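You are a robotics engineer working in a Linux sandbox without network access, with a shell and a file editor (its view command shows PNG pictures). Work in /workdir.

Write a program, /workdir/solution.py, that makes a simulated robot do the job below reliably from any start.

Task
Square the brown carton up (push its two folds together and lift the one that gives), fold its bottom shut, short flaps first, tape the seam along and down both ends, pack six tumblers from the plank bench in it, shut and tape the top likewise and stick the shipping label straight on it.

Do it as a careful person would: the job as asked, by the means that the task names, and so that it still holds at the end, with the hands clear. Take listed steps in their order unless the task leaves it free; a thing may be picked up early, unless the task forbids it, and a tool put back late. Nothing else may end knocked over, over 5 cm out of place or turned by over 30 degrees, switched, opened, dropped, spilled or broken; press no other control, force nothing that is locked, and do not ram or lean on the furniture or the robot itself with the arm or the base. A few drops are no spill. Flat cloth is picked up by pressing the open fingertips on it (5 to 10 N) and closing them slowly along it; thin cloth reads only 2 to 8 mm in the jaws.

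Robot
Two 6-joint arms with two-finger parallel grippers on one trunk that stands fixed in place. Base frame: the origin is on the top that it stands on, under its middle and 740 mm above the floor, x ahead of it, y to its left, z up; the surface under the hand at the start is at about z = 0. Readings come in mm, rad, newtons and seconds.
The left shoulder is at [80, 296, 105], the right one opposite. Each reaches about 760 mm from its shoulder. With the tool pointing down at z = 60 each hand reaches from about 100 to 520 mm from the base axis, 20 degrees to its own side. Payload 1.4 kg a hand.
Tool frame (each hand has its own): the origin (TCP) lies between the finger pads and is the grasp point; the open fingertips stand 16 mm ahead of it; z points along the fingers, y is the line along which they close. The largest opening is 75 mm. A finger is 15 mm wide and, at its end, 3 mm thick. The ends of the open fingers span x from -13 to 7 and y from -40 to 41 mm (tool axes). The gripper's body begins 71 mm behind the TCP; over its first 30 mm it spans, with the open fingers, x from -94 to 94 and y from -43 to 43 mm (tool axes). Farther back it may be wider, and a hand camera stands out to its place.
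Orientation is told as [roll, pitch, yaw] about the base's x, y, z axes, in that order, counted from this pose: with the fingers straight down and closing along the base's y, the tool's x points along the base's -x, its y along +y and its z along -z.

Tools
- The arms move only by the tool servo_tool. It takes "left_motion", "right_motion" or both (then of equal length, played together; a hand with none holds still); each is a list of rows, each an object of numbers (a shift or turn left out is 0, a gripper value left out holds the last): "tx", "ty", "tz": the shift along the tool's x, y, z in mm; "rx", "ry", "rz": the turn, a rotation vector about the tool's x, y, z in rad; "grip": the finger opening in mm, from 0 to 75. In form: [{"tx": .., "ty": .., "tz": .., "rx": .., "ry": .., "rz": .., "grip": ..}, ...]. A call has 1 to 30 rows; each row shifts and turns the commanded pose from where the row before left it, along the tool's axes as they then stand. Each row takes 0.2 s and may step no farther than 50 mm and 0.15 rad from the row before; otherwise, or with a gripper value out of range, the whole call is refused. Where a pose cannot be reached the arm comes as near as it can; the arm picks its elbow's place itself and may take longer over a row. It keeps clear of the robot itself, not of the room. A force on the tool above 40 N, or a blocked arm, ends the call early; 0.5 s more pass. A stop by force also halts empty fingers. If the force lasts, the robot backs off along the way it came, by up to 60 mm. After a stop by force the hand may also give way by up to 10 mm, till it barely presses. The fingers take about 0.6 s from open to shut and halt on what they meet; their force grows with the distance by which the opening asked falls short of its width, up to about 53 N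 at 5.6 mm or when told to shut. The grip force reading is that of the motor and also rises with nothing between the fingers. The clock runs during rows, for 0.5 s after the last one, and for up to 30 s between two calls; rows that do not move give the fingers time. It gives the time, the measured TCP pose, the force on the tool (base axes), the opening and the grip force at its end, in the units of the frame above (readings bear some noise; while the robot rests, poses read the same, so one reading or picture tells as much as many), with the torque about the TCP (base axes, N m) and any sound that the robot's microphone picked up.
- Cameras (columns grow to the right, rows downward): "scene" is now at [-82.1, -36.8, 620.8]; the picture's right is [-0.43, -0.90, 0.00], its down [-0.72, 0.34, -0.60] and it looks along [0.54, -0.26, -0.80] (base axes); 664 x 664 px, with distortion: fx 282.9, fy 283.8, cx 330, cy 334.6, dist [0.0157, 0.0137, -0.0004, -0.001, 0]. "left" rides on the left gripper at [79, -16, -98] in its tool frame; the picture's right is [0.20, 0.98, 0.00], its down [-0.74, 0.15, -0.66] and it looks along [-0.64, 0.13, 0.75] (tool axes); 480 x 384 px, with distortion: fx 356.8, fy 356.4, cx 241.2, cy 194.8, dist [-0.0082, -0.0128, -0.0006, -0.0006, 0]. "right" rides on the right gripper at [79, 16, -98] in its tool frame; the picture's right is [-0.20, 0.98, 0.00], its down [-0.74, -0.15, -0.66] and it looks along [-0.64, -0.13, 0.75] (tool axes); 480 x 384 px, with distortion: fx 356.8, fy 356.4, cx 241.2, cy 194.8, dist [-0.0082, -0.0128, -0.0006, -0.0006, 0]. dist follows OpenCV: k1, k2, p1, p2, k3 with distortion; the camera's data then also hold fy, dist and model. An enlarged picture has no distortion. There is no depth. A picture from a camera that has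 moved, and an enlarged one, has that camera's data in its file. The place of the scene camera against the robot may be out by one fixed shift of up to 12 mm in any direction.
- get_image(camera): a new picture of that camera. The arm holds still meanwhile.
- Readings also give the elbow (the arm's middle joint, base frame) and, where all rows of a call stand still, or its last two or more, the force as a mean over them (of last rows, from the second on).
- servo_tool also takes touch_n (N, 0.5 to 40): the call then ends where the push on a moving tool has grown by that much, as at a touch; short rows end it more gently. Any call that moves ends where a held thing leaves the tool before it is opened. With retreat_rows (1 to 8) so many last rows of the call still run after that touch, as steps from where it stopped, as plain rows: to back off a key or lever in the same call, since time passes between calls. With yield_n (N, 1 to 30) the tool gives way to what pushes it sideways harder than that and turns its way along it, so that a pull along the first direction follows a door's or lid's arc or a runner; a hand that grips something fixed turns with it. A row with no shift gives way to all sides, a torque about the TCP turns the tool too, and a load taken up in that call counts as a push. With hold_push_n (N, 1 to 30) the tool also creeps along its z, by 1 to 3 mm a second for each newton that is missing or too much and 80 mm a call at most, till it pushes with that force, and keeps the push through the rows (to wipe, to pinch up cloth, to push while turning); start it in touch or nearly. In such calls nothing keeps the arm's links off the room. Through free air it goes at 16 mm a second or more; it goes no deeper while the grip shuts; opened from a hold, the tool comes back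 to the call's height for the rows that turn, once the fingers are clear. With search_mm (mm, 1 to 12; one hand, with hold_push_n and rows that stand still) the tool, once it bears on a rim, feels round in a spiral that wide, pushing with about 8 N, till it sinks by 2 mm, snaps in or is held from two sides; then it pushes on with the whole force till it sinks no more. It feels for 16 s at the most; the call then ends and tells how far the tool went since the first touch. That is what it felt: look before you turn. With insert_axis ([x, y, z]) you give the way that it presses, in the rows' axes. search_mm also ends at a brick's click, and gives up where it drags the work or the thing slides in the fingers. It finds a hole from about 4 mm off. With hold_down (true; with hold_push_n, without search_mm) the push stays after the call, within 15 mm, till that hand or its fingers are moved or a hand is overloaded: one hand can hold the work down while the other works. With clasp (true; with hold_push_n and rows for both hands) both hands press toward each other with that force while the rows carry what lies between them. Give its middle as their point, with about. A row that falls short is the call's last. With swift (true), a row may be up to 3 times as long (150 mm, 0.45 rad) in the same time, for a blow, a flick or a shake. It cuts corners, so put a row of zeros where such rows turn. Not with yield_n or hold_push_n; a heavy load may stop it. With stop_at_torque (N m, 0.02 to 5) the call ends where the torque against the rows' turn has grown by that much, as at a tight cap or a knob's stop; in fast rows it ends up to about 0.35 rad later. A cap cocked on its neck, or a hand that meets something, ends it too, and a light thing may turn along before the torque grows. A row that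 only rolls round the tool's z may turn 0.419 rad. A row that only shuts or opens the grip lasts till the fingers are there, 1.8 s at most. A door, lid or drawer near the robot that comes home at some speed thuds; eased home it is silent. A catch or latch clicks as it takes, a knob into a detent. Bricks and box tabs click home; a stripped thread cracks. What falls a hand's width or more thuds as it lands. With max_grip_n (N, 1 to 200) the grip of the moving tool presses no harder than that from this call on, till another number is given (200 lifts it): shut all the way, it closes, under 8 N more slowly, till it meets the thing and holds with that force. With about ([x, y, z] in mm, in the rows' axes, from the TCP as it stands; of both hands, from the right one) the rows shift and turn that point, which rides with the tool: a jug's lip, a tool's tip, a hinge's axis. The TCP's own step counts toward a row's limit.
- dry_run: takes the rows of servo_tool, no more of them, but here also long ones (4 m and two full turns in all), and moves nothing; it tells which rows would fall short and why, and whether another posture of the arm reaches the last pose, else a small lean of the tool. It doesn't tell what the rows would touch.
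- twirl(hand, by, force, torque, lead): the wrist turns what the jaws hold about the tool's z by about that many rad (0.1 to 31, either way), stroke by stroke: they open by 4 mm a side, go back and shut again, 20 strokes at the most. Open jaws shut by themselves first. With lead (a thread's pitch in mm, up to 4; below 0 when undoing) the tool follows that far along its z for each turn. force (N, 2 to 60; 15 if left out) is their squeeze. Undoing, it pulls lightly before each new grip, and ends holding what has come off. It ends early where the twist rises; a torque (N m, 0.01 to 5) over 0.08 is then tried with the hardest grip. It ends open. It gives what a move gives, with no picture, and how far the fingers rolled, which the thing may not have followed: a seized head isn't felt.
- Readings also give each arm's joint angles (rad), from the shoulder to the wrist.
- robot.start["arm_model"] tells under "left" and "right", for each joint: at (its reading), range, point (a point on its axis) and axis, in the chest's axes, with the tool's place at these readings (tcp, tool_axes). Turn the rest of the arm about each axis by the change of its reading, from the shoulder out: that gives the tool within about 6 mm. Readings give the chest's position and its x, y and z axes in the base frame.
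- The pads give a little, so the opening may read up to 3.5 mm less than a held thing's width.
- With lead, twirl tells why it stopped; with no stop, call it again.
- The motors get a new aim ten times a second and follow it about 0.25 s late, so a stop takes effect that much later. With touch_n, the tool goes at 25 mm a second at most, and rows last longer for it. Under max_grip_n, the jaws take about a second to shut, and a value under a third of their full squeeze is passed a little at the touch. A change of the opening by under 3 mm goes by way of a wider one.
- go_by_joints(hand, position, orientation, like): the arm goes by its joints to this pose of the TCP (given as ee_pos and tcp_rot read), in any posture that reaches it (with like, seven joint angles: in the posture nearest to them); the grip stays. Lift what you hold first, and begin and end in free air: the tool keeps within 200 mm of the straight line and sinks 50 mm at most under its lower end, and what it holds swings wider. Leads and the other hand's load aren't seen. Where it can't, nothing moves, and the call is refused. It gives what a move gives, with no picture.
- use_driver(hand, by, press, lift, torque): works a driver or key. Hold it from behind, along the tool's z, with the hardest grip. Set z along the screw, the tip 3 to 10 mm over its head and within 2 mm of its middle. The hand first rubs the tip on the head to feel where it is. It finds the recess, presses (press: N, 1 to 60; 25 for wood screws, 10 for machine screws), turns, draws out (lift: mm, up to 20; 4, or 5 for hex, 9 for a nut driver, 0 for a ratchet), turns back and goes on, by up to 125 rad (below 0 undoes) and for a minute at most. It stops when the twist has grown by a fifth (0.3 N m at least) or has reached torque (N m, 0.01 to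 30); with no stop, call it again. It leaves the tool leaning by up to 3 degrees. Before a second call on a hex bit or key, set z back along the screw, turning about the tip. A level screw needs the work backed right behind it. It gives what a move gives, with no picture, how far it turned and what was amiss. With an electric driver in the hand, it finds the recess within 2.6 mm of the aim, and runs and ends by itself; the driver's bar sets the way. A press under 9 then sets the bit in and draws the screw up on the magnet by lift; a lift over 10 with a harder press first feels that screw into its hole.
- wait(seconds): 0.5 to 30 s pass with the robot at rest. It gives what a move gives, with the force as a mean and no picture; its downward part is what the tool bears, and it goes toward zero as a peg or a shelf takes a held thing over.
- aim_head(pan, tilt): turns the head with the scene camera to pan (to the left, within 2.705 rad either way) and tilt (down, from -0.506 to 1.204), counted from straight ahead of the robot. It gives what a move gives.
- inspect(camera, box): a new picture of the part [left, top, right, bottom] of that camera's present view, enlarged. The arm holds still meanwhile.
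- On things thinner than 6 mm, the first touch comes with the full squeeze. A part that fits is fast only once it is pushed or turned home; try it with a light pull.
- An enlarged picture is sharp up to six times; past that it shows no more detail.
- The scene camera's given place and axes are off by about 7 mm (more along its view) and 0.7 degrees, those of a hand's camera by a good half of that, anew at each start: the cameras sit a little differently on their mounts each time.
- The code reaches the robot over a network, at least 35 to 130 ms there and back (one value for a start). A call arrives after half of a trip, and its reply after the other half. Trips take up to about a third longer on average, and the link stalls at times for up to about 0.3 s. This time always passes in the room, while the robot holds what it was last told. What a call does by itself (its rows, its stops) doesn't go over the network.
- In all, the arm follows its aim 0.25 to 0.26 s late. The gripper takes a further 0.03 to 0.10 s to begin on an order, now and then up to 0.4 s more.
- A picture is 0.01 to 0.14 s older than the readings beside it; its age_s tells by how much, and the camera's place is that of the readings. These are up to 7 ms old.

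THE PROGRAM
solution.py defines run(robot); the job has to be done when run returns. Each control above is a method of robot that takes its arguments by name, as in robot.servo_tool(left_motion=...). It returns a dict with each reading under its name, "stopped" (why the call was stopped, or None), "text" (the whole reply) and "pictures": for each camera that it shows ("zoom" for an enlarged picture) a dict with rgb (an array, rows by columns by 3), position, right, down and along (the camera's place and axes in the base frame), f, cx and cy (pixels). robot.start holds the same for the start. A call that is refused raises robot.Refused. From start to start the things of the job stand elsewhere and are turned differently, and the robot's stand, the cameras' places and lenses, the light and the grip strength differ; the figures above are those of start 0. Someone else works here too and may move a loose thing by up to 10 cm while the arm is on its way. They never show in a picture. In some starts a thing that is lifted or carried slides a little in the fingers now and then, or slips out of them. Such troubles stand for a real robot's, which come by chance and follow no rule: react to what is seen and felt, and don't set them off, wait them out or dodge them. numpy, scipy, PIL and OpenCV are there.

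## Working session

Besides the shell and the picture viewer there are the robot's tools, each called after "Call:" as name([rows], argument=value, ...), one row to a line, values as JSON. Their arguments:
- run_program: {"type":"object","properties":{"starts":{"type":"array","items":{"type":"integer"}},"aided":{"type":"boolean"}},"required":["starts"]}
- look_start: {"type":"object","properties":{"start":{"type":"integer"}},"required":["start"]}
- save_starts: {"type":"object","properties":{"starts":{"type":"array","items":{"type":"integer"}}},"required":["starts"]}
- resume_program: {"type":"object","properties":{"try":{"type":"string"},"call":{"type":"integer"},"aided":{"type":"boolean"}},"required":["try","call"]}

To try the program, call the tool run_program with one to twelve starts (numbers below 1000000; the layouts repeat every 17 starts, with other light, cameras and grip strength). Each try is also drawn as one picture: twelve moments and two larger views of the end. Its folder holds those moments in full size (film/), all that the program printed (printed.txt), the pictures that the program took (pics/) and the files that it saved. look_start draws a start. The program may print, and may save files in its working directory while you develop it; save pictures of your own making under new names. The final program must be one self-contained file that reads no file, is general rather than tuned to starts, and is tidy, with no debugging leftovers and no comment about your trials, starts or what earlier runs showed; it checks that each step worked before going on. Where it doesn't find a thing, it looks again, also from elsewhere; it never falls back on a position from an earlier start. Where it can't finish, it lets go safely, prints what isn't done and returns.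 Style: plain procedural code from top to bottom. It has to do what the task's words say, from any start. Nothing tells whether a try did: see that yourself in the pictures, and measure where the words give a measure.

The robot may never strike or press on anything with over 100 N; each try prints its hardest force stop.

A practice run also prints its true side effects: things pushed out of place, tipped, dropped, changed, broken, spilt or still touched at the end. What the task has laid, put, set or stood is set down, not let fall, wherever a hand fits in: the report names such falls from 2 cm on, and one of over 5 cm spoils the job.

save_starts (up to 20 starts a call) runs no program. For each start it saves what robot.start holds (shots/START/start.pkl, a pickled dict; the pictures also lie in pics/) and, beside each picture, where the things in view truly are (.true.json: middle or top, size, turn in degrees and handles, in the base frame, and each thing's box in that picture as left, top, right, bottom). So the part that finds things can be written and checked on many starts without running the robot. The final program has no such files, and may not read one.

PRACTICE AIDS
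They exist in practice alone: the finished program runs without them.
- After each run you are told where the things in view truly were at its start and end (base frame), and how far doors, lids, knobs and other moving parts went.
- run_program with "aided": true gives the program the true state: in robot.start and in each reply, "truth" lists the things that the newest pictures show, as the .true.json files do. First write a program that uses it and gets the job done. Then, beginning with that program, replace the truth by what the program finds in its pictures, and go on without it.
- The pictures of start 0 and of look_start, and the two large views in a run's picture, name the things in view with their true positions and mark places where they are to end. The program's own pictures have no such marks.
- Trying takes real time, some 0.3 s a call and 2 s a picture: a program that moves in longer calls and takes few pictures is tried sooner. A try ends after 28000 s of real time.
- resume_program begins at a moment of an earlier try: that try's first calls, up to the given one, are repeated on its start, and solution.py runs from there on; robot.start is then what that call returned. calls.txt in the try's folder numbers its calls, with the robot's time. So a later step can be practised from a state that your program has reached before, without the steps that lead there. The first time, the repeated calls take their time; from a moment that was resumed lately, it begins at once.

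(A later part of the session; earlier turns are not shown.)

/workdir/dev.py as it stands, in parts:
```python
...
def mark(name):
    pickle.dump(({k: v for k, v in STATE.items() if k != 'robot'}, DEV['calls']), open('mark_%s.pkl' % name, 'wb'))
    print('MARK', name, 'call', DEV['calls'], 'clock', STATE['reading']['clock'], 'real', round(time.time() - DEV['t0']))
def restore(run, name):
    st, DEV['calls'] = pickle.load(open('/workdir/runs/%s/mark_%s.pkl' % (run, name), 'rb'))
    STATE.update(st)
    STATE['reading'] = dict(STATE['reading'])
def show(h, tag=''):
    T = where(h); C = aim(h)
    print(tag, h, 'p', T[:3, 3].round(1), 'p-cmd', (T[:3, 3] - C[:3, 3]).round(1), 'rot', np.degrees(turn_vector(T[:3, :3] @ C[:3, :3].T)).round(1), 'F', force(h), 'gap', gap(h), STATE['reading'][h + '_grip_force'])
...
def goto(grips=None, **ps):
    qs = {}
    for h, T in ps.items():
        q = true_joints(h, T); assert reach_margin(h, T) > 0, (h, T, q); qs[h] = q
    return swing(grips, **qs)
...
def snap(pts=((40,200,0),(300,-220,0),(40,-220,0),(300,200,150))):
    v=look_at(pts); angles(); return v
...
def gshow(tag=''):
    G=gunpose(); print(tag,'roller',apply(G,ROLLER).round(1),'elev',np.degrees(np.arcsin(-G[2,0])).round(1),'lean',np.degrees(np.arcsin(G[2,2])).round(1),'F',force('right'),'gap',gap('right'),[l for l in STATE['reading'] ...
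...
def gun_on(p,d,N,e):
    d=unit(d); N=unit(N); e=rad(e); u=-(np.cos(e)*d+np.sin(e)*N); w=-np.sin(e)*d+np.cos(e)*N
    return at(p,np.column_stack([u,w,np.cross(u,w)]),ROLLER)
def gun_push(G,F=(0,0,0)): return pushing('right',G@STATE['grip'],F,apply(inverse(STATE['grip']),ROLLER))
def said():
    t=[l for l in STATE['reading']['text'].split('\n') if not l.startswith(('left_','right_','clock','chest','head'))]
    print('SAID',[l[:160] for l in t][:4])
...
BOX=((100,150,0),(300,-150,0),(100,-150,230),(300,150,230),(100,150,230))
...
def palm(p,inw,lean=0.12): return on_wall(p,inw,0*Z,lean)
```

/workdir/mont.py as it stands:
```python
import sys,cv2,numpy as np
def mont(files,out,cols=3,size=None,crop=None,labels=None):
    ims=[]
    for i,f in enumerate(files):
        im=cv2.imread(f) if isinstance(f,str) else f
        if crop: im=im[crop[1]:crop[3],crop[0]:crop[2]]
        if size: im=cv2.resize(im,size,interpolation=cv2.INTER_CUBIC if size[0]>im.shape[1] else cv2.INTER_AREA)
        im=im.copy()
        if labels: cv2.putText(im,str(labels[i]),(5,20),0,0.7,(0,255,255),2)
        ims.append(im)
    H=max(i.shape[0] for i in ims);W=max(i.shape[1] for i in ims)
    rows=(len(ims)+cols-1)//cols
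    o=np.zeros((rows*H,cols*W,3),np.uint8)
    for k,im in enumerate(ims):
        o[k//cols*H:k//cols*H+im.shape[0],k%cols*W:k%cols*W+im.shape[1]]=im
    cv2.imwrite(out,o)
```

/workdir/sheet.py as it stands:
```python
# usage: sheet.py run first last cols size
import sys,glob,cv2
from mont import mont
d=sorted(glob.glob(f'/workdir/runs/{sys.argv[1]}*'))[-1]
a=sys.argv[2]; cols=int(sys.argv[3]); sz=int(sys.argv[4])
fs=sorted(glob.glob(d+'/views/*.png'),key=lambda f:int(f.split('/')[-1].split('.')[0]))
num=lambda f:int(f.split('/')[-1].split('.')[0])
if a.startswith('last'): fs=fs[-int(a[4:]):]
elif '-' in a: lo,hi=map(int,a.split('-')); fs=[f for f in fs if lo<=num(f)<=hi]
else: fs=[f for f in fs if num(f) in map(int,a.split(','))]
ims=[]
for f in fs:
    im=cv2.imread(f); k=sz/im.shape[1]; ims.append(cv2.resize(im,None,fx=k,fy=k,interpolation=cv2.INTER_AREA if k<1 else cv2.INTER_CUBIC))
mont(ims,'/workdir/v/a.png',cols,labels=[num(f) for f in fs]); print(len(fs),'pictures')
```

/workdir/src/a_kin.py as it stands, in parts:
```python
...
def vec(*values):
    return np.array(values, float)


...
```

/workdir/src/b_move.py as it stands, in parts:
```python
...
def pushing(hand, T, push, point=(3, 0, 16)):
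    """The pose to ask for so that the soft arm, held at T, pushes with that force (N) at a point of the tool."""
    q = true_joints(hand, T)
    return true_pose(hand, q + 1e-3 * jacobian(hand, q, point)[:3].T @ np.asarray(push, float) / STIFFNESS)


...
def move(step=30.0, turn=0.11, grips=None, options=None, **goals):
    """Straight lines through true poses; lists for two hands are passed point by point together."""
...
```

Call:
resume_program(try="028_start2", call=152, aided=true)

```text
start 2: the program ran to its end; ended at 336 s after 24 calls; force stops 0; side effects: tape gun is still touched; picture: runs/030_start2/film.png
truly, at the start (base frame, mm): tumbler middle [269.0, 6.0, 29.0], turned -106.0 degrees; brown carton inside top [144.0, -153.0, 74.0], turned -86.0 degrees; tumbler middle [337.0, 95.0, 29.0], turned -98.0 degrees; tumbler middle [184.0, 84.0, 29.0], turned -82.0 degrees; tumbler middle [309.0, 208.0, 29.0], turned -109.0 degrees; tumbler middle [212.0, 179.0, 29.0], turned -66.0 degrees; tumbler middle [186.0, 9.0, 29.0], turned -96.0 degrees; shipping label middle [384.0, -43.0, 75.0], turned -92.0 degrees; brown carton back top flap middle [275.0, -283.0, 11.0], turned to 0.0 degrees (shut 90.0, open 0.0); carton leaflet middle [591.0, -367.0, 133.0], turned -81.0 degrees; brown carton back wall middle [194.0, -289.0, 11.0], turned to 178.0 degrees (shut 90.0, open 0.0); brown carton front top flap middle [264.0, -143.0, 2.0], turned to 0.0 degrees (shut 90.0, open 0.0); brown carton left top flap middle [258.0, -114.0, 8.0], turned to 0.0 degrees (shut 90.0, open 0.0); label feeder middle [417.0, -45.0, 38.0], turned -92.0 degrees; red tape gun middle [173.0, -487.0, 29.0], turned 15.0 degrees; brown carton left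 wall middle [181.0, -120.0, 8.0], turned to 2.0 degrees (shut 90.0, open 0.0)
truly, at the end (base frame, mm): brown carton middle [208.0, 2.0, 117.0], turned -180.0 degrees; tumbler middle [378.0, 433.0, 29.0], turned -65.0 degrees; brown carton inside top [208.0, -69.0, 156.0], turned -180.0 degrees; tumbler middle [301.0, 434.0, 29.0], turned 2.0 degrees; tumbler middle [217.0, 434.0, 29.0], turned -21.0 degrees; tumbler middle [379.0, 356.0, 29.0], turned -12.0 degrees; tumbler middle [300.0, 357.0, 29.0], turned -37.0 degrees; tumbler middle [381.0, 277.0, 29.0], turned -33.0 degrees; shipping label middle [384.0, -43.0, 75.0], turned -92.0 degrees; red tape gun middle [403.0, -69.0, 319.0], turned 151.0 degrees; brown carton left bottom flap middle [274.0, -69.0, 160.0], turned to 86.7 degrees (shut 90.0, open 0.0); brown carton back bottom flap middle [208.0, -115.0, 187.0], turned to 46.8 degrees (shut 90.0, open 0.0); brown carton front bottom flap middle [208.0, -24.0, 186.0], turned to 48.3 degrees (shut 90.0, open 0.0); brown carton left wall middle [310.0, -69.0, 117.0], turned to 89.8 degrees (shut 90.0, open 0.0); brown carton back wall middle [208.0, -141.0, 117.0], turned to 90.2 degrees (shut 90.0, open 0.0); brown carton right bottom flap middle [142.0, -70.0, 160.0], turned to 86.5 degrees (shut 90.0, open 0.0)
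truly, parts that move: brown carton back top flap turns from 90 (shut) to 0 (open) degrees: 0 at the start, -1.1 to 0.2 on the way, -1.1 at the end; brown carton back wall turns from 90 (shut) to 0 (open) degrees: 178 at the start, 90.2 to 178 on the way, 90.2 at the end; brown carton front top flap turns from 90 (shut) to 0 (open) degrees: 0 at the start, 0 to 0 on the way, 0 at the end; brown carton left top flap turns from 90 (shut) to 0 (open) degrees: 0 at the start, 0 to 0.8 on the way, 0.8 at the end; brown carton left wall turns from 90 (shut) to 0 (open) degrees: 2 at the start, 2 to 89.8 on the way, 89.8 at the end; brown carton left bottom flap turns from 90 (shut) to 0 (open) degrees: 84.1 at the start, 84.1 to 90 on the way, 86.7 at the end; brown carton right bottom flap turns from 90 (shut) to 0 (open) degrees: 83 at the start, 82.9 to 90 on the way, 86.5 at the end; brown carton back bottom flap turns from 90 (shut) to 0 (open) degrees: -0.2 at the start, -0.2 to 90.3 on the way, 46.8 at the end
turn by flap 20.48848142650521 right [[ -0.01   0.48  -0.88]
 [265.77  63.25 214.  ]] [[   0.48   -0.     -0.88]
 [ 270.   -140.    214.  ]]
   C=([207,5,117.0],-179,90) Fb=0.6 I=([208,-67,156.0],-179,None) K=92.7 Kb=-0.2 L=87.3 Lb=84.1 R=87.3 Rb=82.9
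MARK turned call 162 clock 299.6 real 22
[92, 94, 85, 30, 31, 20]
   C=([208,2,116.0],-180,90) Fb=90.3 I=([208,-70,156.0],-180,None) K=90.2 Kb=90.3 L=89.8 Lb=90.0 R=89.8 Rb=90.0
 left p [197.  -38.3 176.9] p-cmd [ 10.5 -30.1  46.5] rot [-11.2  -2.1   0.9] F [ 0.1 -1.5 10.2] gap 0.0 9.1
 right p [ 198.9 -102.5  174.6] p-cmd [20.  18.1 37.5] rot [ 6.9 -7.1  0.3] F [-1.8 -0.5  6.6] gap 0.1 43.9
   C=([208,2,117.0],-180,90) Fb=48.3 I=([208,-69,156.0],-180,None) K=90.2 Kb=46.8 L=89.8 Lb=86.7 R=89.8 Rb=86.5
MARK creased call 167 clock 312.9 real 40
 roller [348.  -69.  174.2] elev 89.2 lean 0.3 F [-1.   0.3 -6.3] gap 21.7 []
   C=([208,2,117.0],-180,90) Fb=48.3 I=([208,-69,156.0],-180,None) K=90.2 Kb=46.8 L=89.8 Lb=86.7 Rb=86.5
MARK ready call 176 clock 336.1 real 66
MARK end call 176 clock 336.1 real 66
```

```bash
cd /workdir; python3 sheet.py 030 last4 4 400
```

```text
4 pictures
```

View /workdir/v/a.png

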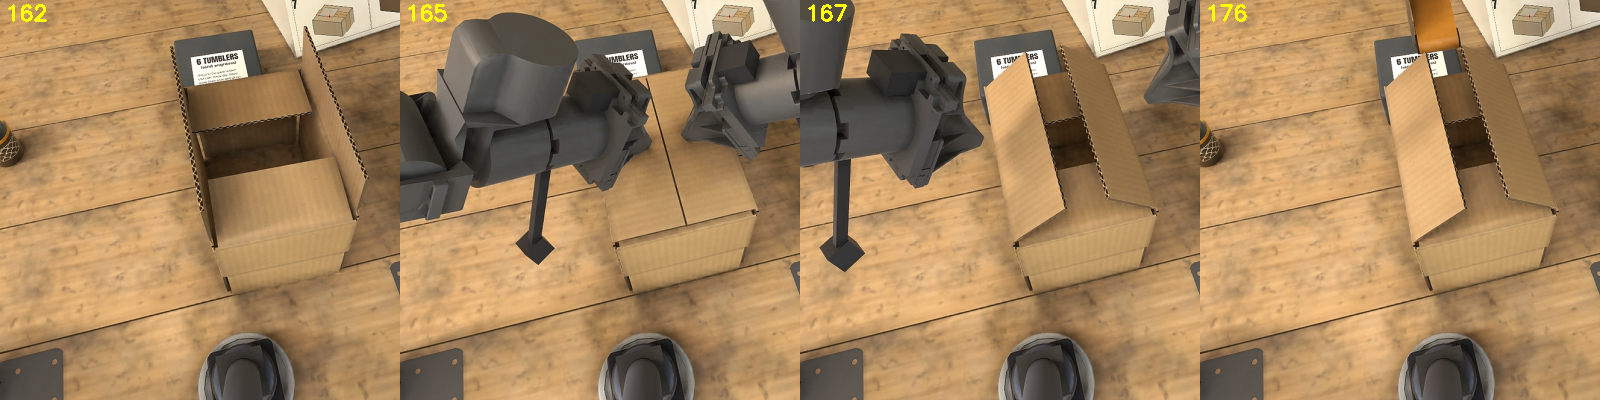

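```bash
cd /workdir
cat > e.py <<'EOF'
def experiment():
    restore('030_start2','ready')
    d=-X; H=164; c=vec(208,-69,0)
    K=lambda s,z,e,F=(0,0,0): gun_push(gun_on(c+s*d+z*Z,d,Z,e),F)
    PL=lambda y,z,F=0,lean=0.1: pushing('left',palm(c+vec(-25,y,H+4+z),-Y,lean),(0,0,-F),(7,0,16+min(y,0)))
    goto({'left':50},left=PL(-35,70)); move(left=[PL(-35,30,2),PL(-35,0,5),PL(-35,0,11)],step=10); show('left')
    TOP=((100,10,164),(330,-150,164),(100,-150,100),(330,10,200))
    snap(TOP); mark('held')
    def go(*ks,step=8):
        move(right=[K(*k) for k in ks],step=step,turn=0.06); gshow(); snap(TOP)
    go((-135,H-50,88),(-116,H-50,88),(-116,H-50,88,4*d))
    go((-116,H-10,88,4*d))
    go((-116,H,88,4*d),(-112,H+8,88,3*d-3*Z),(-104,H+12,88,-5*Z),(-85,H+12,88,-5*Z))
    go((-50,H+12,88,-5*Z))
    mark('started')
EOF
./b
```

```text
MARK held call 179 clock 343.70000000000005 real 0
MARK started call 187 clock 353.5 real 0
MARK end call 187 clock 353.5 real 0
```

Call:
resume_program(try="030_start2", call=176, aided=true)

```text
start 2: the program ran to its end; ended at 354 s after 11 calls; force stops 0; side effects: carton back bottom is still touched; tape gun is still touched; carton front bottom is still touched; picture: runs/031_start2/film.png
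truly, at the start (base frame, mm): tumbler middle [269.0, 6.0, 29.0], turned -106.0 degrees; brown carton inside top [144.0, -153.0, 74.0], turned -86.0 degrees; tumbler middle [337.0, 95.0, 29.0], turned -98.0 degrees; tumbler middle [184.0, 84.0, 29.0], turned -82.0 degrees; tumbler middle [309.0, 208.0, 29.0], turned -109.0 degrees; tumbler middle [212.0, 179.0, 29.0], turned -66.0 degrees; tumbler middle [186.0, 9.0, 29.0], turned -96.0 degrees; shipping label middle [384.0, -43.0, 75.0], turned -92.0 degrees; brown carton back top flap middle [275.0, -283.0, 11.0], turned to 0.0 degrees (shut 90.0, open 0.0); carton leaflet middle [591.0, -367.0, 133.0], turned -81.0 degrees; brown carton back wall middle [194.0, -289.0, 11.0], turned to 178.0 degrees (shut 90.0, open 0.0); brown carton front top flap middle [264.0, -143.0, 2.0], turned to 0.0 degrees (shut 90.0, open 0.0); brown carton left top flap middle [258.0, -114.0, 8.0], turned to 0.0 degrees (shut 90.0, open 0.0); label feeder middle [417.0, -45.0, 38.0], turned -92.0 degrees; red tape gun middle [173.0, -487.0, 29.0], turned 15.0 degrees; brown carton left wall middle [181.0, -120.0, 8.0], turned to 2.0 degrees (shut 90.0, open 0.0)
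truly, at the end (base frame, mm): brown carton middle [207.0, -3.0, 116.0], turned -179.0 degrees; tumbler middle [378.0, 433.0, 29.0], turned -65.0 degrees; brown carton inside top [208.0, -75.0, 156.0], turned -179.0 degrees; tumbler middle [217.0, 434.0, 29.0], turned -21.0 degrees; tumbler middle [379.0, 356.0, 29.0], turned -12.0 degrees; tumbler middle [381.0, 277.0, 29.0], turned -33.0 degrees; shipping label middle [384.0, -43.0, 75.0], turned -92.0 degrees; brown carton back bottom flap middle [208.0, -111.0, 162.0], turned to 90.3 degrees (shut 90.0, open 0.0); brown carton right bottom flap middle [141.0, -76.0, 158.0], turned to 90.0 degrees (shut 90.0, open 0.0); brown carton front bottom flap middle [207.0, -39.0, 164.0], turned to 87.7 degrees (shut 90.0, open 0.0); brown carton back wall middle [208.0, -147.0, 116.0], turned to 90.2 degrees (shut 90.0, open 0.0); red tape gun middle [344.0, -76.0, 318.0], turned -9.0 degrees; brown carton left bottom flap middle [274.0, -74.0, 158.0], turned to 90.0 degrees (shut 90.0, open 0.0); brown carton right wall middle [106.0, -77.0, 116.0], turned to 89.8 degrees (shut 90.0, open 0.0); brown carton left wall middle [309.0, -74.0, 116.0], turned to 89.8 degrees (shut 90.0, open 0.0); brown carton back top flap middle [208.0, -146.0, 35.0], turned to 1.9 degrees (shut 90.0, open 0.0)
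truly, parts that move: brown carton back top flap turns from 90 (shut) to 0 (open) degrees: 0 at the start, -1.2 to 1.9 on the way, 1.9 at the end; brown carton back wall turns from 90 (shut) to 0 (open) degrees: 178 at the start, 90.2 to 178 on the way, 90.2 at the end; brown carton front top flap turns from 90 (shut) to 0 (open) degrees: 0 at the start, 0 to 0 on the way, 0 at the end; brown carton left top flap turns from 90 (shut) to 0 (open) degrees: 0 at the start, 0 to 0 on the way, 0 at the end; brown carton left wall turns from 90 (shut) to 0 (open) degrees: 2 at the start, 2 to 89.8 on the way, 89.8 at the end; brown carton left bottom flap turns from 90 (shut) to 0 (open) degrees: 84.1 at the start, 84.1 to 90 on the way, 90 at the end; brown carton right bottom flap turns from 90 (shut) to 0 (open) degrees: 83 at the start, 82.9 to 90 on the way, 90 at the end; brown carton back bottom flap turns from 90 (shut) to 0 (open) degrees: -0.2 at the start, -0.2 to 90.3 on the way, 90.3 at the end
 left p [180.4 -88.7 171. ] p-cmd [  9.5 -31.5  85.5] rot [-16.9  -4.7  -0.2] F [-0.7  1.3 10.8] gap 50.3 0.6
   C=([207,-3,116.0],-179,90) Fb=87.7 I=([208,-75,156.0],-179,None) K=90.2 Kb=90.3 Lb=90.0 R=89.8 Rb=90.0
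MARK held call 179 clock 343.8 real 66
 roller [315.5 -69.9 112.1] elev 89.3 lean 0.6 F [-1.3  2.3 -8.5] gap 21.9 []
   C=([207,-3,116.0],-179,90) Fb=87.7 I=([208,-75,156.0],-179,None) K=90.2 Kb=90.3 Lb=90.0 R=89.8 Rb=90.0
 roller [315.2 -69.5 151.1] elev 89.4 lean 0.5 F [ 0.1  1.3 -7.3] gap 21.9 ['heard: rip']
   C=([207,-3,116.0],-179,90) Fb=87.7 I=([208,-75,156.0],-179,None) K=90.2 Kb=90.3 Lb=90.0 R=89.8 Rb=90.0
 roller [316.7 -78.5 160.8] elev 85.8 lean 2.6 F [ 3.8 -2.  -1.2] gap 21.9 ['heard: rip']
   C=([207,-3,116.0],-179,90) Fb=87.7 I=([208,-75,156.0],-179,None) K=90.2 Kb=90.3 Lb=90.0 R=89.8 Rb=90.0
 roller [307.9 -76.4 168.4] elev 81.7 lean 1.8 F [ 0.3  1.  -7. ] gap 21.9 []
   C=([207,-3,116.0],-179,90) Fb=87.7 I=([208,-75,156.0],-179,None) K=90.2 Kb=90.3 Lb=90.0 R=89.8 Rb=90.0
MARK started call 187 clock 354.2 real 85
MARK end call 187 clock 354.2 real 85
```

```bash
cd /workdir; python3 sheet.py 031 last5 3 500
```

```text
5 pictures
```

View /workdir/v/a.png

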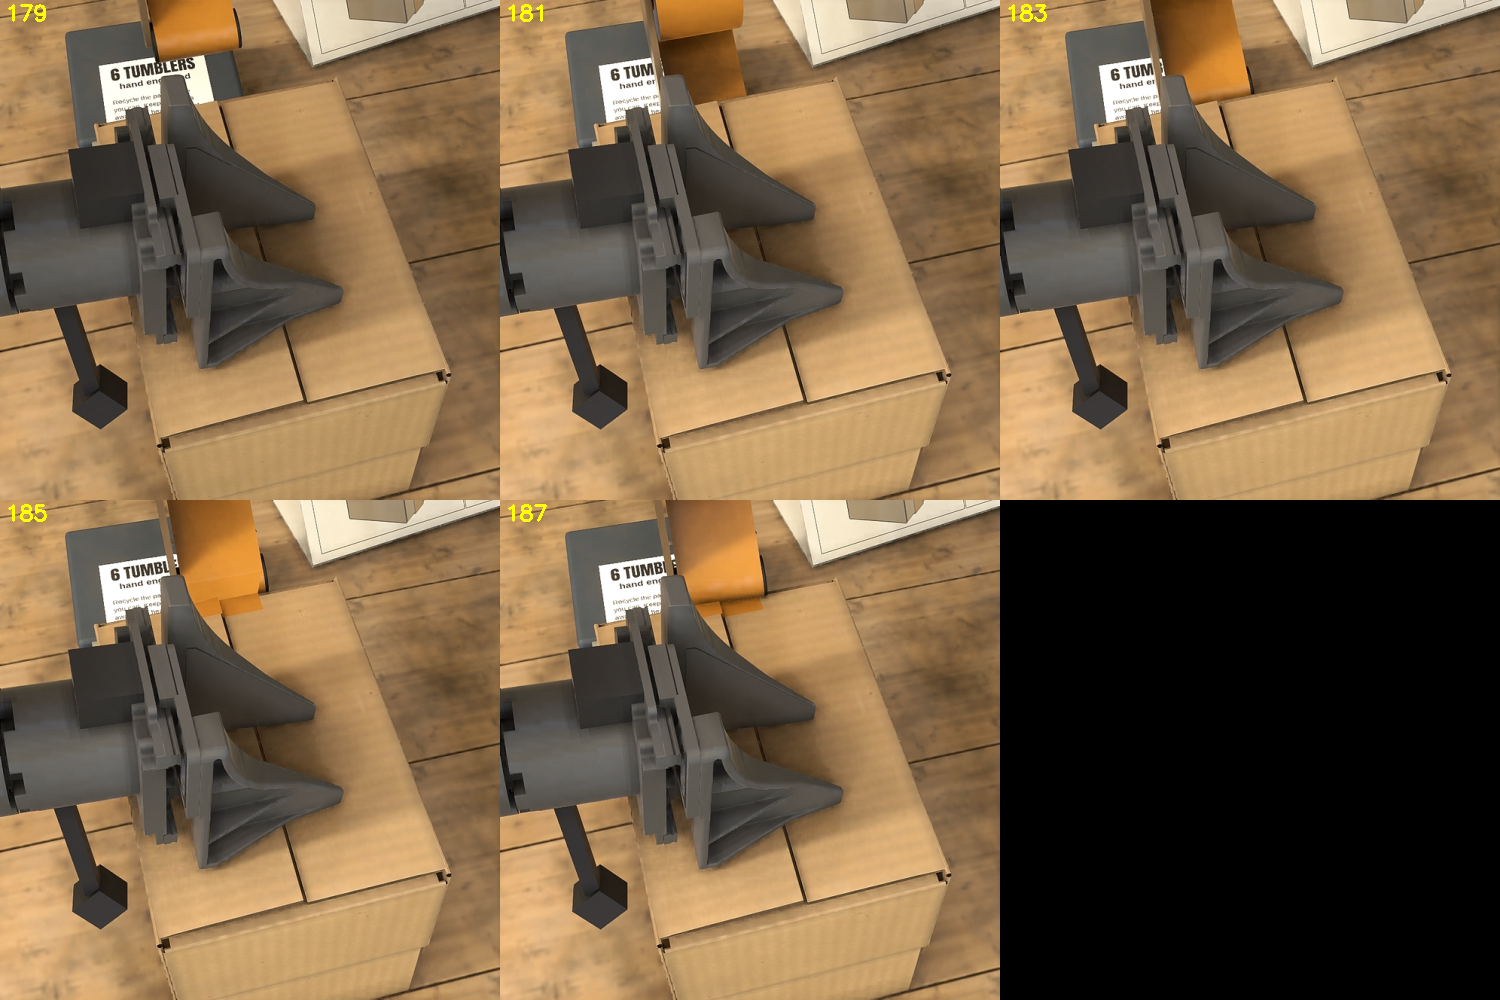

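```bash
cd /workdir
cat > e.py <<'EOF'
def experiment():
    restore('031_start2','started')
    d=-X; H=164; c=vec(208,-69,0)
    K=lambda s,z,e,F=(0,0,0): gun_push(gun_on(c+s*d+z*Z,d,Z,e),F)
    PL=lambda y,z,F=0,lean=0.1,x=-25: pushing('left',palm(c+vec(x,y,H+4+z),-Y,lean),(0,0,-F),(7,0,16+min(y,0)))
    TOP=((100,10,164),(330,-150,164),(100,-150,100),(330,10,200))
    def go(*ks,step=8):
        move(right=[K(*k) for k in ks],step=step,turn=0.06); gshow(); snap(TOP)
    go((-85,H+14,88),(-70,H+12,88,-3*Z))
    go((-45,H+12,88,-4*Z))
    mark('anchored')
    move(left=[PL(-35,0,2),PL(-35,20),PL(55,25,0,0.5,0)],step=12); snap(TOP)
    move(left=PL(55,0,8,0.5,0),step=12); show('left')
    go((0,H+12,65,-4*Z),(40,H+12,50,-4*Z))
    go((95,H+12,35,-4*Z))
    mark('near')
    go((104,H+12,30,-3*Z),(113,H+8,30,-2*Z-2*d),(116,H,30,-4*d),(116,H-50,30,-4*d))
    mark('down')
    go((116,H-50,45,-3*d))
    go((116,H-50,60,-3*d))
EOF
./b
```

```text
MARK anchored call 191 clock 358.0 real 0
MARK near call 198 clock 374.6 real 1
MARK down call 200 clock 378.3 real 1
MARK end call 204 clock 382.50000000000006 real 1
```

Call:
resume_program(try="031_start2", call=187, aided=true)

```text
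start 2: the program ran to its end; ended at 383 s after 17 calls; force stops 0; side effects: carton front bottom is still touched; tape gun is still touched; picture: runs/032_start2/film.png
truly, at the start (base frame, mm): tumbler middle [269.0, 6.0, 29.0], turned -106.0 degrees; brown carton inside top [144.0, -153.0, 74.0], turned -86.0 degrees; tumbler middle [337.0, 95.0, 29.0], turned -98.0 degrees; tumbler middle [184.0, 84.0, 29.0], turned -82.0 degrees; tumbler middle [309.0, 208.0, 29.0], turned -109.0 degrees; tumbler middle [212.0, 179.0, 29.0], turned -66.0 degrees; tumbler middle [186.0, 9.0, 29.0], turned -96.0 degrees; shipping label middle [384.0, -43.0, 75.0], turned -92.0 degrees; brown carton back top flap middle [275.0, -283.0, 11.0], turned to 0.0 degrees (shut 90.0, open 0.0); carton leaflet middle [591.0, -367.0, 133.0], turned -81.0 degrees; brown carton back wall middle [194.0, -289.0, 11.0], turned to 178.0 degrees (shut 90.0, open 0.0); brown carton front top flap middle [264.0, -143.0, 2.0], turned to 0.0 degrees (shut 90.0, open 0.0); brown carton left top flap middle [258.0, -114.0, 8.0], turned to 0.0 degrees (shut 90.0, open 0.0); label feeder middle [417.0, -45.0, 38.0], turned -92.0 degrees; red tape gun middle [173.0, -487.0, 29.0], turned 15.0 degrees; brown carton left wall middle [181.0, -120.0, 8.0], turned to 2.0 degrees (shut 90.0, open 0.0)
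truly, at the end (base frame, mm): brown carton middle [207.0, -3.0, 116.0], turned -179.0 degrees; tumbler middle [301.0, 434.0, 29.0], turned 2.0 degrees; tumbler middle [217.0, 434.0, 29.0], turned -21.0 degrees; tumbler middle [379.0, 356.0, 29.0], turned -12.0 degrees; tumbler middle [300.0, 357.0, 29.0], turned -37.0 degrees; tumbler middle [381.0, 277.0, 29.0], turned -33.0 degrees; shipping label middle [384.0, -43.0, 75.0], turned -92.0 degrees; brown carton front bottom flap middle [207.0, -38.0, 163.0], turned to 87.9 degrees (shut 90.0, open 0.0); red tape gun middle [118.0, -86.0, 304.0], turned -6.0 degrees; brown carton left bottom flap middle [274.0, -74.0, 158.0], turned to 89.9 degrees (shut 90.0, open 0.0); brown carton right bottom flap middle [141.0, -75.0, 158.0], turned to 89.9 degrees (shut 90.0, open 0.0); brown carton back bottom flap middle [208.0, -111.0, 162.0], turned to 90.2 degrees (shut 90.0, open 0.0); brown carton left wall middle [309.0, -73.0, 116.0], turned to 89.8 degrees (shut 90.0, open 0.0); brown carton right wall middle [106.0, -76.0, 116.0], turned to 89.8 degrees (shut 90.0, open 0.0); brown carton front top flap middle [207.0, -5.0, 35.0], turned to 3.4 degrees (shut 90.0, open 0.0); brown carton right top flap middle [105.0, -76.0, 39.0], turned to -0.2 degrees (shut 90.0, open 0.0)
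truly, parts that move: brown carton back top flap turns from 90 (shut) to 0 (open) degrees: 0 at the start, 0 to 0 on the way, 0 at the end; brown carton back wall turns from 90 (shut) to 0 (open) degrees: 178 at the start, 90.2 to 178 on the way, 90.2 at the end; brown carton front top flap turns from 90 (shut) to 0 (open) degrees: 0 at the start, 0 to 3.4 on the way, 3.4 at the end; brown carton left top flap turns from 90 (shut) to 0 (open) degrees: 0 at the start, 0 to 0 on the way, 0 at the end; brown carton left wall turns from 90 (shut) to 0 (open) degrees: 2 at the start, 2 to 89.8 on the way, 89.8 at the end; brown carton left bottom flap turns from 90 (shut) to 0 (open) degrees: 86.7 at the start, 86.7 to 90 on the way, 89.9 at the end; brown carton back bottom flap turns from 90 (shut) to 0 (open) degrees: 46.8 at the start, 46.8 to 90.3 on the way, 90.2 at the end; brown carton front bottom flap turns from 90 (shut) to 0 (open) degrees: 48.2 at the start, 48.2 to 87.9 on the way, 87.9 at the end
 roller [283.5 -69.5 176.8] elev 87.6 lean 0.5 F [ 3.8 -2.4  3.4] gap 21.9 []
   C=([207,-3,116.0],-179,90) Fb=87.7 I=([208,-75,156.0],-179,None) K=90.2 Kb=90.3 Lb=90.0 R=89.8 Rb=90.0
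 roller [261.4 -68.2 176.8] elev 87.4 lean 0.2 F [-0.1 -1.7 -1.7] gap 21.9 ['heard: rip']
   C=([207,-3,116.0],-179,90) Fb=87.7 I=([208,-75,156.0],-179,None) K=90.2 Kb=90.3 Lb=90.0 R=89.8 Rb=90.0
MARK anchored call 191 clock 358.0 real 32
   C=([207,-3,116.0],-179,90) Fb=87.8 I=([208,-75,156.0],-179,None) Kb=90.3 L=89.8 Lb=90.0 R=89.8 Rb=90.0
 left p [206.3  -2.3 178.3] p-cmd [  9.8 -26.2  46.4] rot [-9.8 -4.4 -1.6] F [ 0.4  0.9 10.2] gap 50.1 0.0
 roller [172.3 -70.5 177. ] elev 49.7 lean 0.5 F [1.3 0.7 1.9] gap 21.9 ['heard: rip, rip, rip']
   C=([207,-3,116.0],-179,90) Fb=87.8 I=([208,-75,156.0],-179,None) Kb=90.2 L=89.8 Lb=89.9 R=89.8 Rb=89.9
 roller [117.8 -68.8 177.6] elev 34.7 lean 0.3 F [ 2.2  2.  -0.6] gap 21.9 ['heard: rip, rip, rip']
   C=([207,-3,116.0],-179,90) Fb=87.9 I=([208,-75,156.0],-179,None) Kb=90.2 L=89.8 Lb=89.9 R=89.8 Rb=89.9
MARK near call 198 clock 374.9 real 57
 roller [152.1 -96.4 174.2] elev 13.2 lean 1.5 F [-1.5 -2.   2.9] gap 21.9 ['heard: rip']
   C=([207,-2,116.0],-179,90) Fb=87.9 I=([208,-74,156.0],-179,None) Kb=90.2 L=89.8 Lb=89.8 R=89.8 Rb=89.8
MARK down call 200 clock 378.8 real 64
 roller [172.8 -98.2 171.5] elev 25.8 lean 2.0 F [0.7 1.2 2.8] gap 21.9 []
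   C=([207,-3,116.0],-179,90) Fb=87.9 I=([208,-74,156.0],-179,None) Kb=90.2 L=89.8 Lb=89.8 R=89.8 Rb=89.9
 roller [187.8 -93.5 168.4] elev 42.2 lean 0.0 F [-2.5 -2.7  6.2] gap 22.2 []
   C=([207,-3,116.0],-179,90) Fb=87.9 I=([208,-74,156.0],-179,None) Kb=90.2 L=89.8 Lb=89.9 R=89.8 Rb=89.9
MARK end call 204 clock 383.2 real 73
```

```bash
cd /workdir; ./o 220; python3 sheet.py 032 last8 4 400
```

```text
/workdir/runs/032_start2
 roller [283.5 -69.5 176.8] elev 87.6 lean 0.5 F [ 3.8 -2.4  3.4] gap 21.9 []
   C=([207,-3,116.0],-179,90) Fb=87.7 I=([208,-75,156.0],-179,None) K=90.2 Kb=90.3 Lb=90.0 R=89.8 Rb=90.0
 roller [261.4 -68.2 176.8] elev 87.4 lean 0.2 F [-0.1 -1.7 -1.7] gap 21.9 ['heard: rip']
   C=([207,-3,116.0],-179,90) Fb=87.7 I=([208,-75,156.0],-179,None) K=90.2 Kb=90.3 Lb=90.0 R=89.8 Rb=90.0
MARK anchored call 191 clock 358.0 real 32
   C=([207,-3,116.0],-179,90) Fb=87.8 I=([208,-75,156.0],-179,None) Kb=90.3 L=89.8 Lb=90.0 R=89.8 Rb=90.0
 left p [206.3  -2.3 178.3] p-cmd [  9.8 -26.2  46.4] rot [-9.8 -4.4 -1.6] F [ 0.4  0.9 10.2] gap 50.1 0.0
 roller [172.3 -70.5 177. ] elev 49.7 lean 0.5 F [1.3 0.7 1.9] gap 21.9 ['heard: rip, rip, rip']
   C=([207,-3,116.0],-179,90) Fb=87.8 I=([208,-75,156.0],-179,None) Kb=90.2 L=89.8 Lb=89.9 R=89.8 Rb=89.9
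 roller [117.8 -68.8 177.6] elev 34.7 lean 0.3 F [ 2.2  2.  -0.6] gap 21.9 ['heard: rip, rip, rip']
   C=([207,-3,116.0],-179,90) Fb=87.9 I=([208,-75,156.0],-179,None) Kb=90.2 L=89.8 Lb=89.9 R=89.8 Rb=89.9
MARK near call 198 clock 374.9 real 57
 roller [152.1 -96.4 174.2] elev 13.2 lean 1.5 F [-1.5 -2.   2.9] gap 21.9 ['heard: rip']
   C=([207,-2,116.0],-179,90) Fb=87.9 I=([208,-74,156.0],-179,None) Kb=90.2 L=89.8 Lb=89.8 R=89.8 Rb=89.8
MARK down call 200 clock 378.8 real 64
 roller [172.8 -98.2 171.5] elev 25.8 lean 2.0 F [0.7 1.2 2.8] gap 21.9 []
   C=([207,-3,116.0],-179,90) Fb=87.9 I=([208,-74,156.0],-179,None) Kb=90.2 L=89.8 Lb=89.8 R=89.8 Rb=89.9
 roller [187.8 -93.5 168.4] elev 42.2 lean 0.0 F [-2.5 -2.7  6.2] gap 22.2 []
   C=([207,-3,116.0],-179,90) Fb=87.9 I=([208,-74,156.0],-179,None) Kb=90.2 L=89.8 Lb=89.9 R=89.8 Rb=89.9
MARK end call 204 clock 383.2 real 73
8 pictures
```

View /workdir/v/a.png

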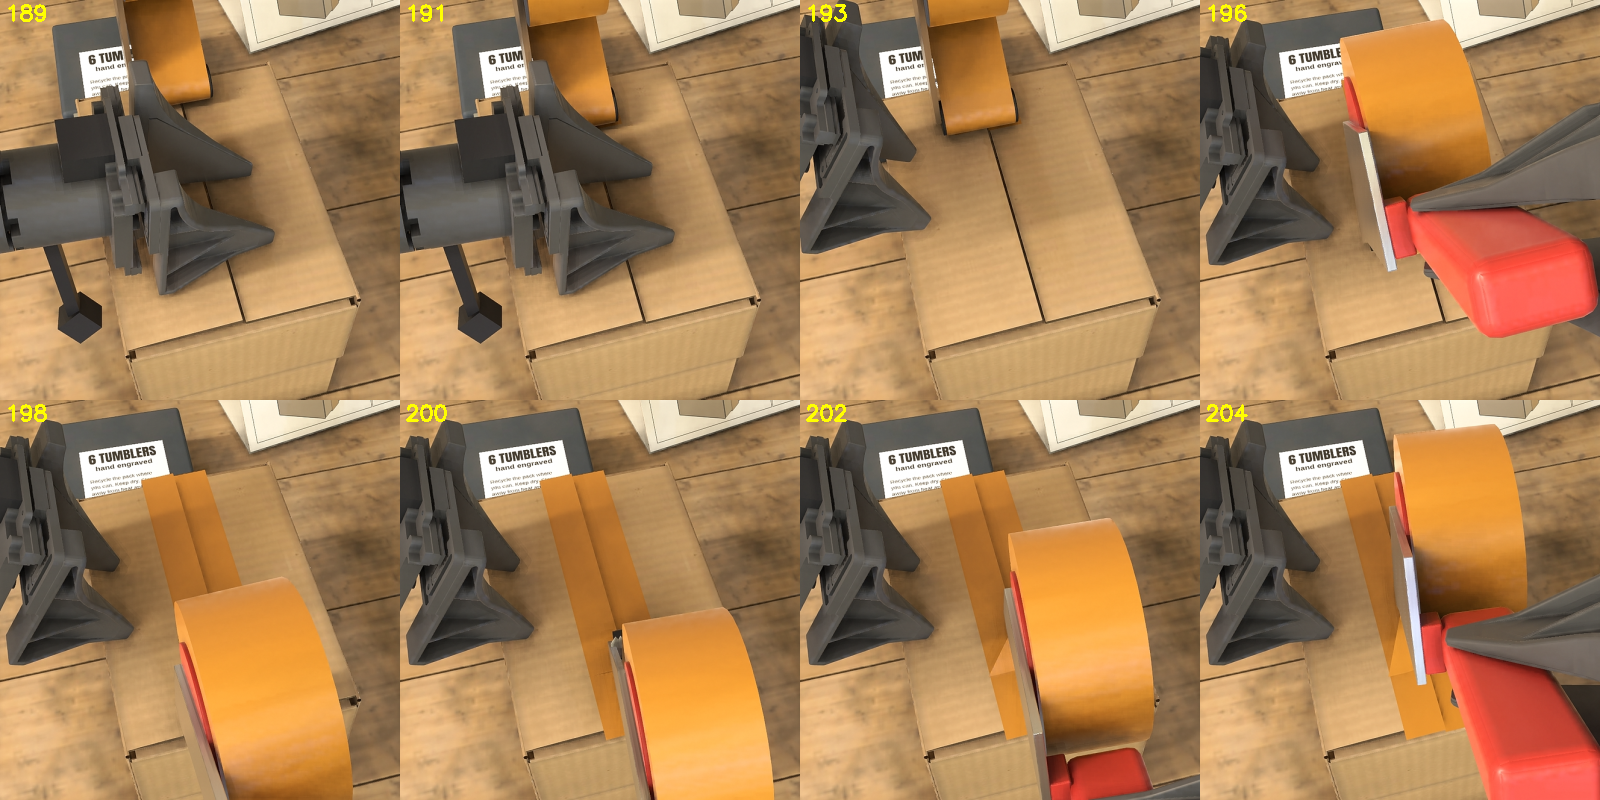

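```bash
cd /workdir
cat > e.py <<'EOF'
def experiment():
    restore('032_start2','near')
    d=-X; H=164; c=vec(208,-69,0)
    K=lambda s,z,e,F=(0,0,0): gun_push(gun_on(c+s*d+z*Z,d,Z,e),F)
    def go(*ks,step=8):
        move(right=[K(*k) for k in ks],step=step,turn=0.06); gshow(); said()
    go((110,H+12,32,-1*Z),(130,H+12,32))
    go((130,H-5,32))
    go((116,H-10,30,-3*d))
    go((116,H-55,30,-3*d)); snap(BOX)
    mark('down')
    for e in (40,50,58,66,74):
        go((116,H-55,e,-3*d))
    go((135,H-55,74)); snap(BOX)
    go((150,H+10,74)); snap(BOX)
    go((150,H+50,74),(0,H+70,90),(-130,H+50,90),step=20); snap(BOX)
EOF
./b
```

```text
MARK down call 203 clock 381.49999999999994 real 1
MARK end call 214 clock 398.4999999999999 real 1
```

Call:
resume_program(try="032_start2", call=198, aided=true)

```text
start 2: the program ran to its end; ended at 398 s after 16 calls; force stops 0; side effects: carton front bottom is still touched; tape gun is still touched; picture: runs/033_start2/film.png
truly, at the start (base frame, mm): tumbler middle [269.0, 6.0, 29.0], turned -106.0 degrees; brown carton inside top [144.0, -153.0, 74.0], turned -86.0 degrees; tumbler middle [337.0, 95.0, 29.0], turned -98.0 degrees; tumbler middle [184.0, 84.0, 29.0], turned -82.0 degrees; tumbler middle [309.0, 208.0, 29.0], turned -109.0 degrees; tumbler middle [212.0, 179.0, 29.0], turned -66.0 degrees; tumbler middle [186.0, 9.0, 29.0], turned -96.0 degrees; shipping label middle [384.0, -43.0, 75.0], turned -92.0 degrees; brown carton back top flap middle [275.0, -283.0, 11.0], turned to 0.0 degrees (shut 90.0, open 0.0); carton leaflet middle [591.0, -367.0, 133.0], turned -81.0 degrees; brown carton back wall middle [194.0, -289.0, 11.0], turned to 178.0 degrees (shut 90.0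, open 0.0); brown carton front top flap middle [264.0, -143.0, 2.0], turned to 0.0 degrees (shut 90.0, open 0.0); brown carton left top flap middle [258.0, -114.0, 8.0], turned to 0.0 degrees (shut 90.0, open 0.0); label feeder middle [417.0, -45.0, 38.0], turned -92.0 degrees; red tape gun middle [173.0, -487.0, 29.0], turned 15.0 degrees; brown carton left wall middle [181.0, -120.0, 8.0], turned to 2.0 degrees (shut 90.0, open 0.0)
truly, at the end (base frame, mm): brown carton middle [211.0, -6.0, 116.0], turned -178.0 degrees; brown carton inside top [213.0, -78.0, 156.0], turned -178.0 degrees; tumbler middle [301.0, 434.0, 29.0], turned 2.0 degrees; tumbler middle [217.0, 434.0, 29.0], turned -21.0 degrees; tumbler middle [379.0, 356.0, 29.0], turned -12.0 degrees; tumbler middle [300.0, 357.0, 29.0], turned -37.0 degrees; tumbler middle [381.0, 277.0, 29.0], turned -33.0 degrees; shipping label middle [384.0, -43.0, 75.0], turned -92.0 degrees; brown carton front bottom flap middle [212.0, -42.0, 163.0], turned to 87.8 degrees (shut 90.0, open 0.0); red tape gun middle [392.0, -71.0, 358.0], turned -174.0 degrees; brown carton left bottom flap middle [279.0, -75.0, 158.0], turned to 89.7 degrees (shut 90.0, open 0.0); brown carton right bottom flap middle [147.0, -80.0, 158.0], turned to 89.7 degrees (shut 90.0, open 0.0); brown carton back bottom flap middle [214.0, -114.0, 162.0], turned to 90.0 degrees (shut 90.0, open 0.0); brown carton left wall middle [315.0, -74.0, 116.0], turned to 89.8 degrees (shut 90.0, open 0.0); brown carton right wall middle [111.0, -81.0, 116.0], turned to 89.8 degrees (shut 90.0, open 0.0); brown carton front top flap middle [211.0, -7.0, 35.0], turned to 0.9 degrees (shut 90.0, open 0.0)
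truly, parts that move: brown carton back top flap turns from 90 (shut) to 0 (open) degrees: 0 at the start, 0 to 0 on the way, 0 at the end; brown carton back wall turns from 90 (shut) to 0 (open) degrees: 178 at the start, 90.2 to 178 on the way, 90.2 at the end; brown carton front top flap turns from 90 (shut) to 0 (open) degrees: 0 at the start, 0 to 2.7 on the way, 0.9 at the end; brown carton left top flap turns from 90 (shut) to 0 (open) degrees: 0 at the start, 0 to 0 on the way, 0 at the end; brown carton left wall turns from 90 (shut) to 0 (open) degrees: 2 at the start, 2 to 89.8 on the way, 89.8 at the end; brown carton back bottom flap turns from 90 (shut) to 0 (open) degrees: 90.3 at the start, 90 to 90.3 on the way, 90 at the end; brown carton right bottom flap turns from 90 (shut) to 0 (open) degrees: 90 at the start, 89.7 to 90 on the way, 89.7 at the end; brown carton front bottom flap turns from 90 (shut) to 0 (open) degrees: 87.7 at the start, 87.7 to 87.9 on the way, 87.8 at the end
 roller [ 77.1 -67.4 172.7] elev 32.7 lean 0.3 F [ 3.   1.1 -7.5] gap 21.9 []
SAID ["right joints allow a turn about the tool's z of: [2.793, -1.396]"]
 roller [ 76.7 -66.6 157.7] elev 32.7 lean 0.3 F [-1.4 -0.3 -2.8] gap 21.9 []
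SAID ["right joints allow a turn about the tool's z of: [2.793, -1.396]"]
 roller [ 92.6 -69.7 153.8] elev 30.6 lean -0.3 F [-4.7 -1.1 -1.1] gap 21.9 []
SAID ["right joints allow a turn about the tool's z of: [2.967, -1.222]"]
 roller [ 91.  -66.8 109.6] elev 31.1 lean -0.5 F [-4.2 -3.2 -0.6] gap 21.9 []
SAID ["right joints allow a turn about the tool's z of: [2.967, -1.222]"]
   C=([207,-4,116.0],-179,90) Fb=87.9 Ft=2.6 I=([208,-75,156.0],-179,None) K=90.2 Kb=90.1 L=89.8 Lb=89.8 R=89.8 Rb=89.8
MARK down call 203 clock 381.3 real 44
 roller [ 92.6 -67.7 107.3] elev 40.1 lean 0.0 F [-3.7  0.3 -6.4] gap 21.9 []
SAID ["right joints allow a turn about the tool's z of: [2.793, -1.396]"]
 roller [ 93.5 -68.1 107.7] elev 49.6 lean 0.5 F [-3.7 -0.7 -5.4] gap 21.9 ['heard: snap']
SAID ["right joints allow a turn about the tool's z of: [2.618, -1.571]", 'heard: snap']
 roller [ 90.1 -64.5 110.7] elev 58.1 lean -0.3 F [-6.6 -0.8 -3.6] gap 21.9 []
SAID ["right joints allow a turn about the tool's z of: [2.618, -1.571]"]
 roller [ 87.7 -57.8 119.2] elev 66.9 lean -1.8 F [-8.2 -0.9 -0.5] gap 21.9 []
SAID ["right joints allow a turn about the tool's z of: [2.443, -1.571]"]
 roller [ 86.7 -51.7 126.7] elev 74.6 lean -3.6 F [-4.3  0.5  0.8] gap 21.9 []
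SAID ["right joints allow a turn about the tool's z of: [2.443, -1.745]"]
 roller [ 72.1 -62.9 113.8] elev 74.6 lean -0.8 F [ 3.3  0.3 -3. ] gap 21.9 []
SAID ["right joints allow a turn about the tool's z of: [2.269, -1.745]"]
   C=([211,-6,116.0],-178,90) Fb=87.9 Ft=1.0 I=([213,-78,156.0],-178,None) K=90.2 Kb=90.0 L=89.8 Lb=89.7 R=89.8 Rb=89.7
 roller [ 58.5 -70.  171.7] elev 74.2 lean 0.8 F [ 2.4  1.5 -2.6] gap 21.9 []
SAID ["right joints allow a turn about the tool's z of: [2.269, -1.92]"]
   C=([211,-6,116.0],-178,90) Fb=87.9 Ft=1.0 I=([213,-78,156.0],-178,None) K=90.2 Kb=90.0 L=89.8 Lb=89.7 R=89.8 Rb=89.7
 roller [337.  -71.1 213.3] elev 88.9 lean 0.8 F [ -7.1   2.6 -12.2] gap 21.9 []
SAID ["right joints allow a turn about the tool's z of: [2.793, -1.396]"]
   C=([211,-6,116.0],-178,90) Fb=87.8 Ft=0.9 I=([213,-78,156.0],-178,None) K=90.2 Kb=90.0 L=89.8 Lb=89.7 R=89.8 Rb=89.7
MARK end call 214 clock 398.3 real 76
```

```bash
cd /workdir; ./o 220 | grep -v SAID | head -12; python3 sheet.py 033 last4 4 400
```

```text
/workdir/runs/033_start2
 roller [ 77.1 -67.4 172.7] elev 32.7 lean 0.3 F [ 3.   1.1 -7.5] gap 21.9 []
 roller [ 76.7 -66.6 157.7] elev 32.7 lean 0.3 F [-1.4 -0.3 -2.8] gap 21.9 []
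 roller [ 92.6 -69.7 153.8] elev 30.6 lean -0.3 F [-4.7 -1.1 -1.1] gap 21.9 []
 roller [ 91.  -66.8 109.6] elev 31.1 lean -0.5 F [-4.2 -3.2 -0.6] gap 21.9 []
   C=([207,-4,116.0],-179,90) Fb=87.9 Ft=2.6 I=([208,-75,156.0],-179,None) K=90.2 Kb=90.1 L=89.8 Lb=89.8 R=89.8 Rb=89.8
MARK down call 203 clock 381.3 real 44
 roller [ 92.6 -67.7 107.3] elev 40.1 lean 0.0 F [-3.7  0.3 -6.4] gap 21.9 []
 roller [ 93.5 -68.1 107.7] elev 49.6 lean 0.5 F [-3.7 -0.7 -5.4] gap 21.9 ['heard: snap']
 roller [ 90.1 -64.5 110.7] elev 58.1 lean -0.3 F [-6.6 -0.8 -3.6] gap 21.9 []
 roller [ 87.7 -57.8 119.2] elev 66.9 lean -1.8 F [-8.2 -0.9 -0.5] gap 21.9 []
 roller [ 86.7 -51.7 126.7] elev 74.6 lean -3.6 F [-4.3  0.5  0.8] gap 21.9 []
4 pictures
```

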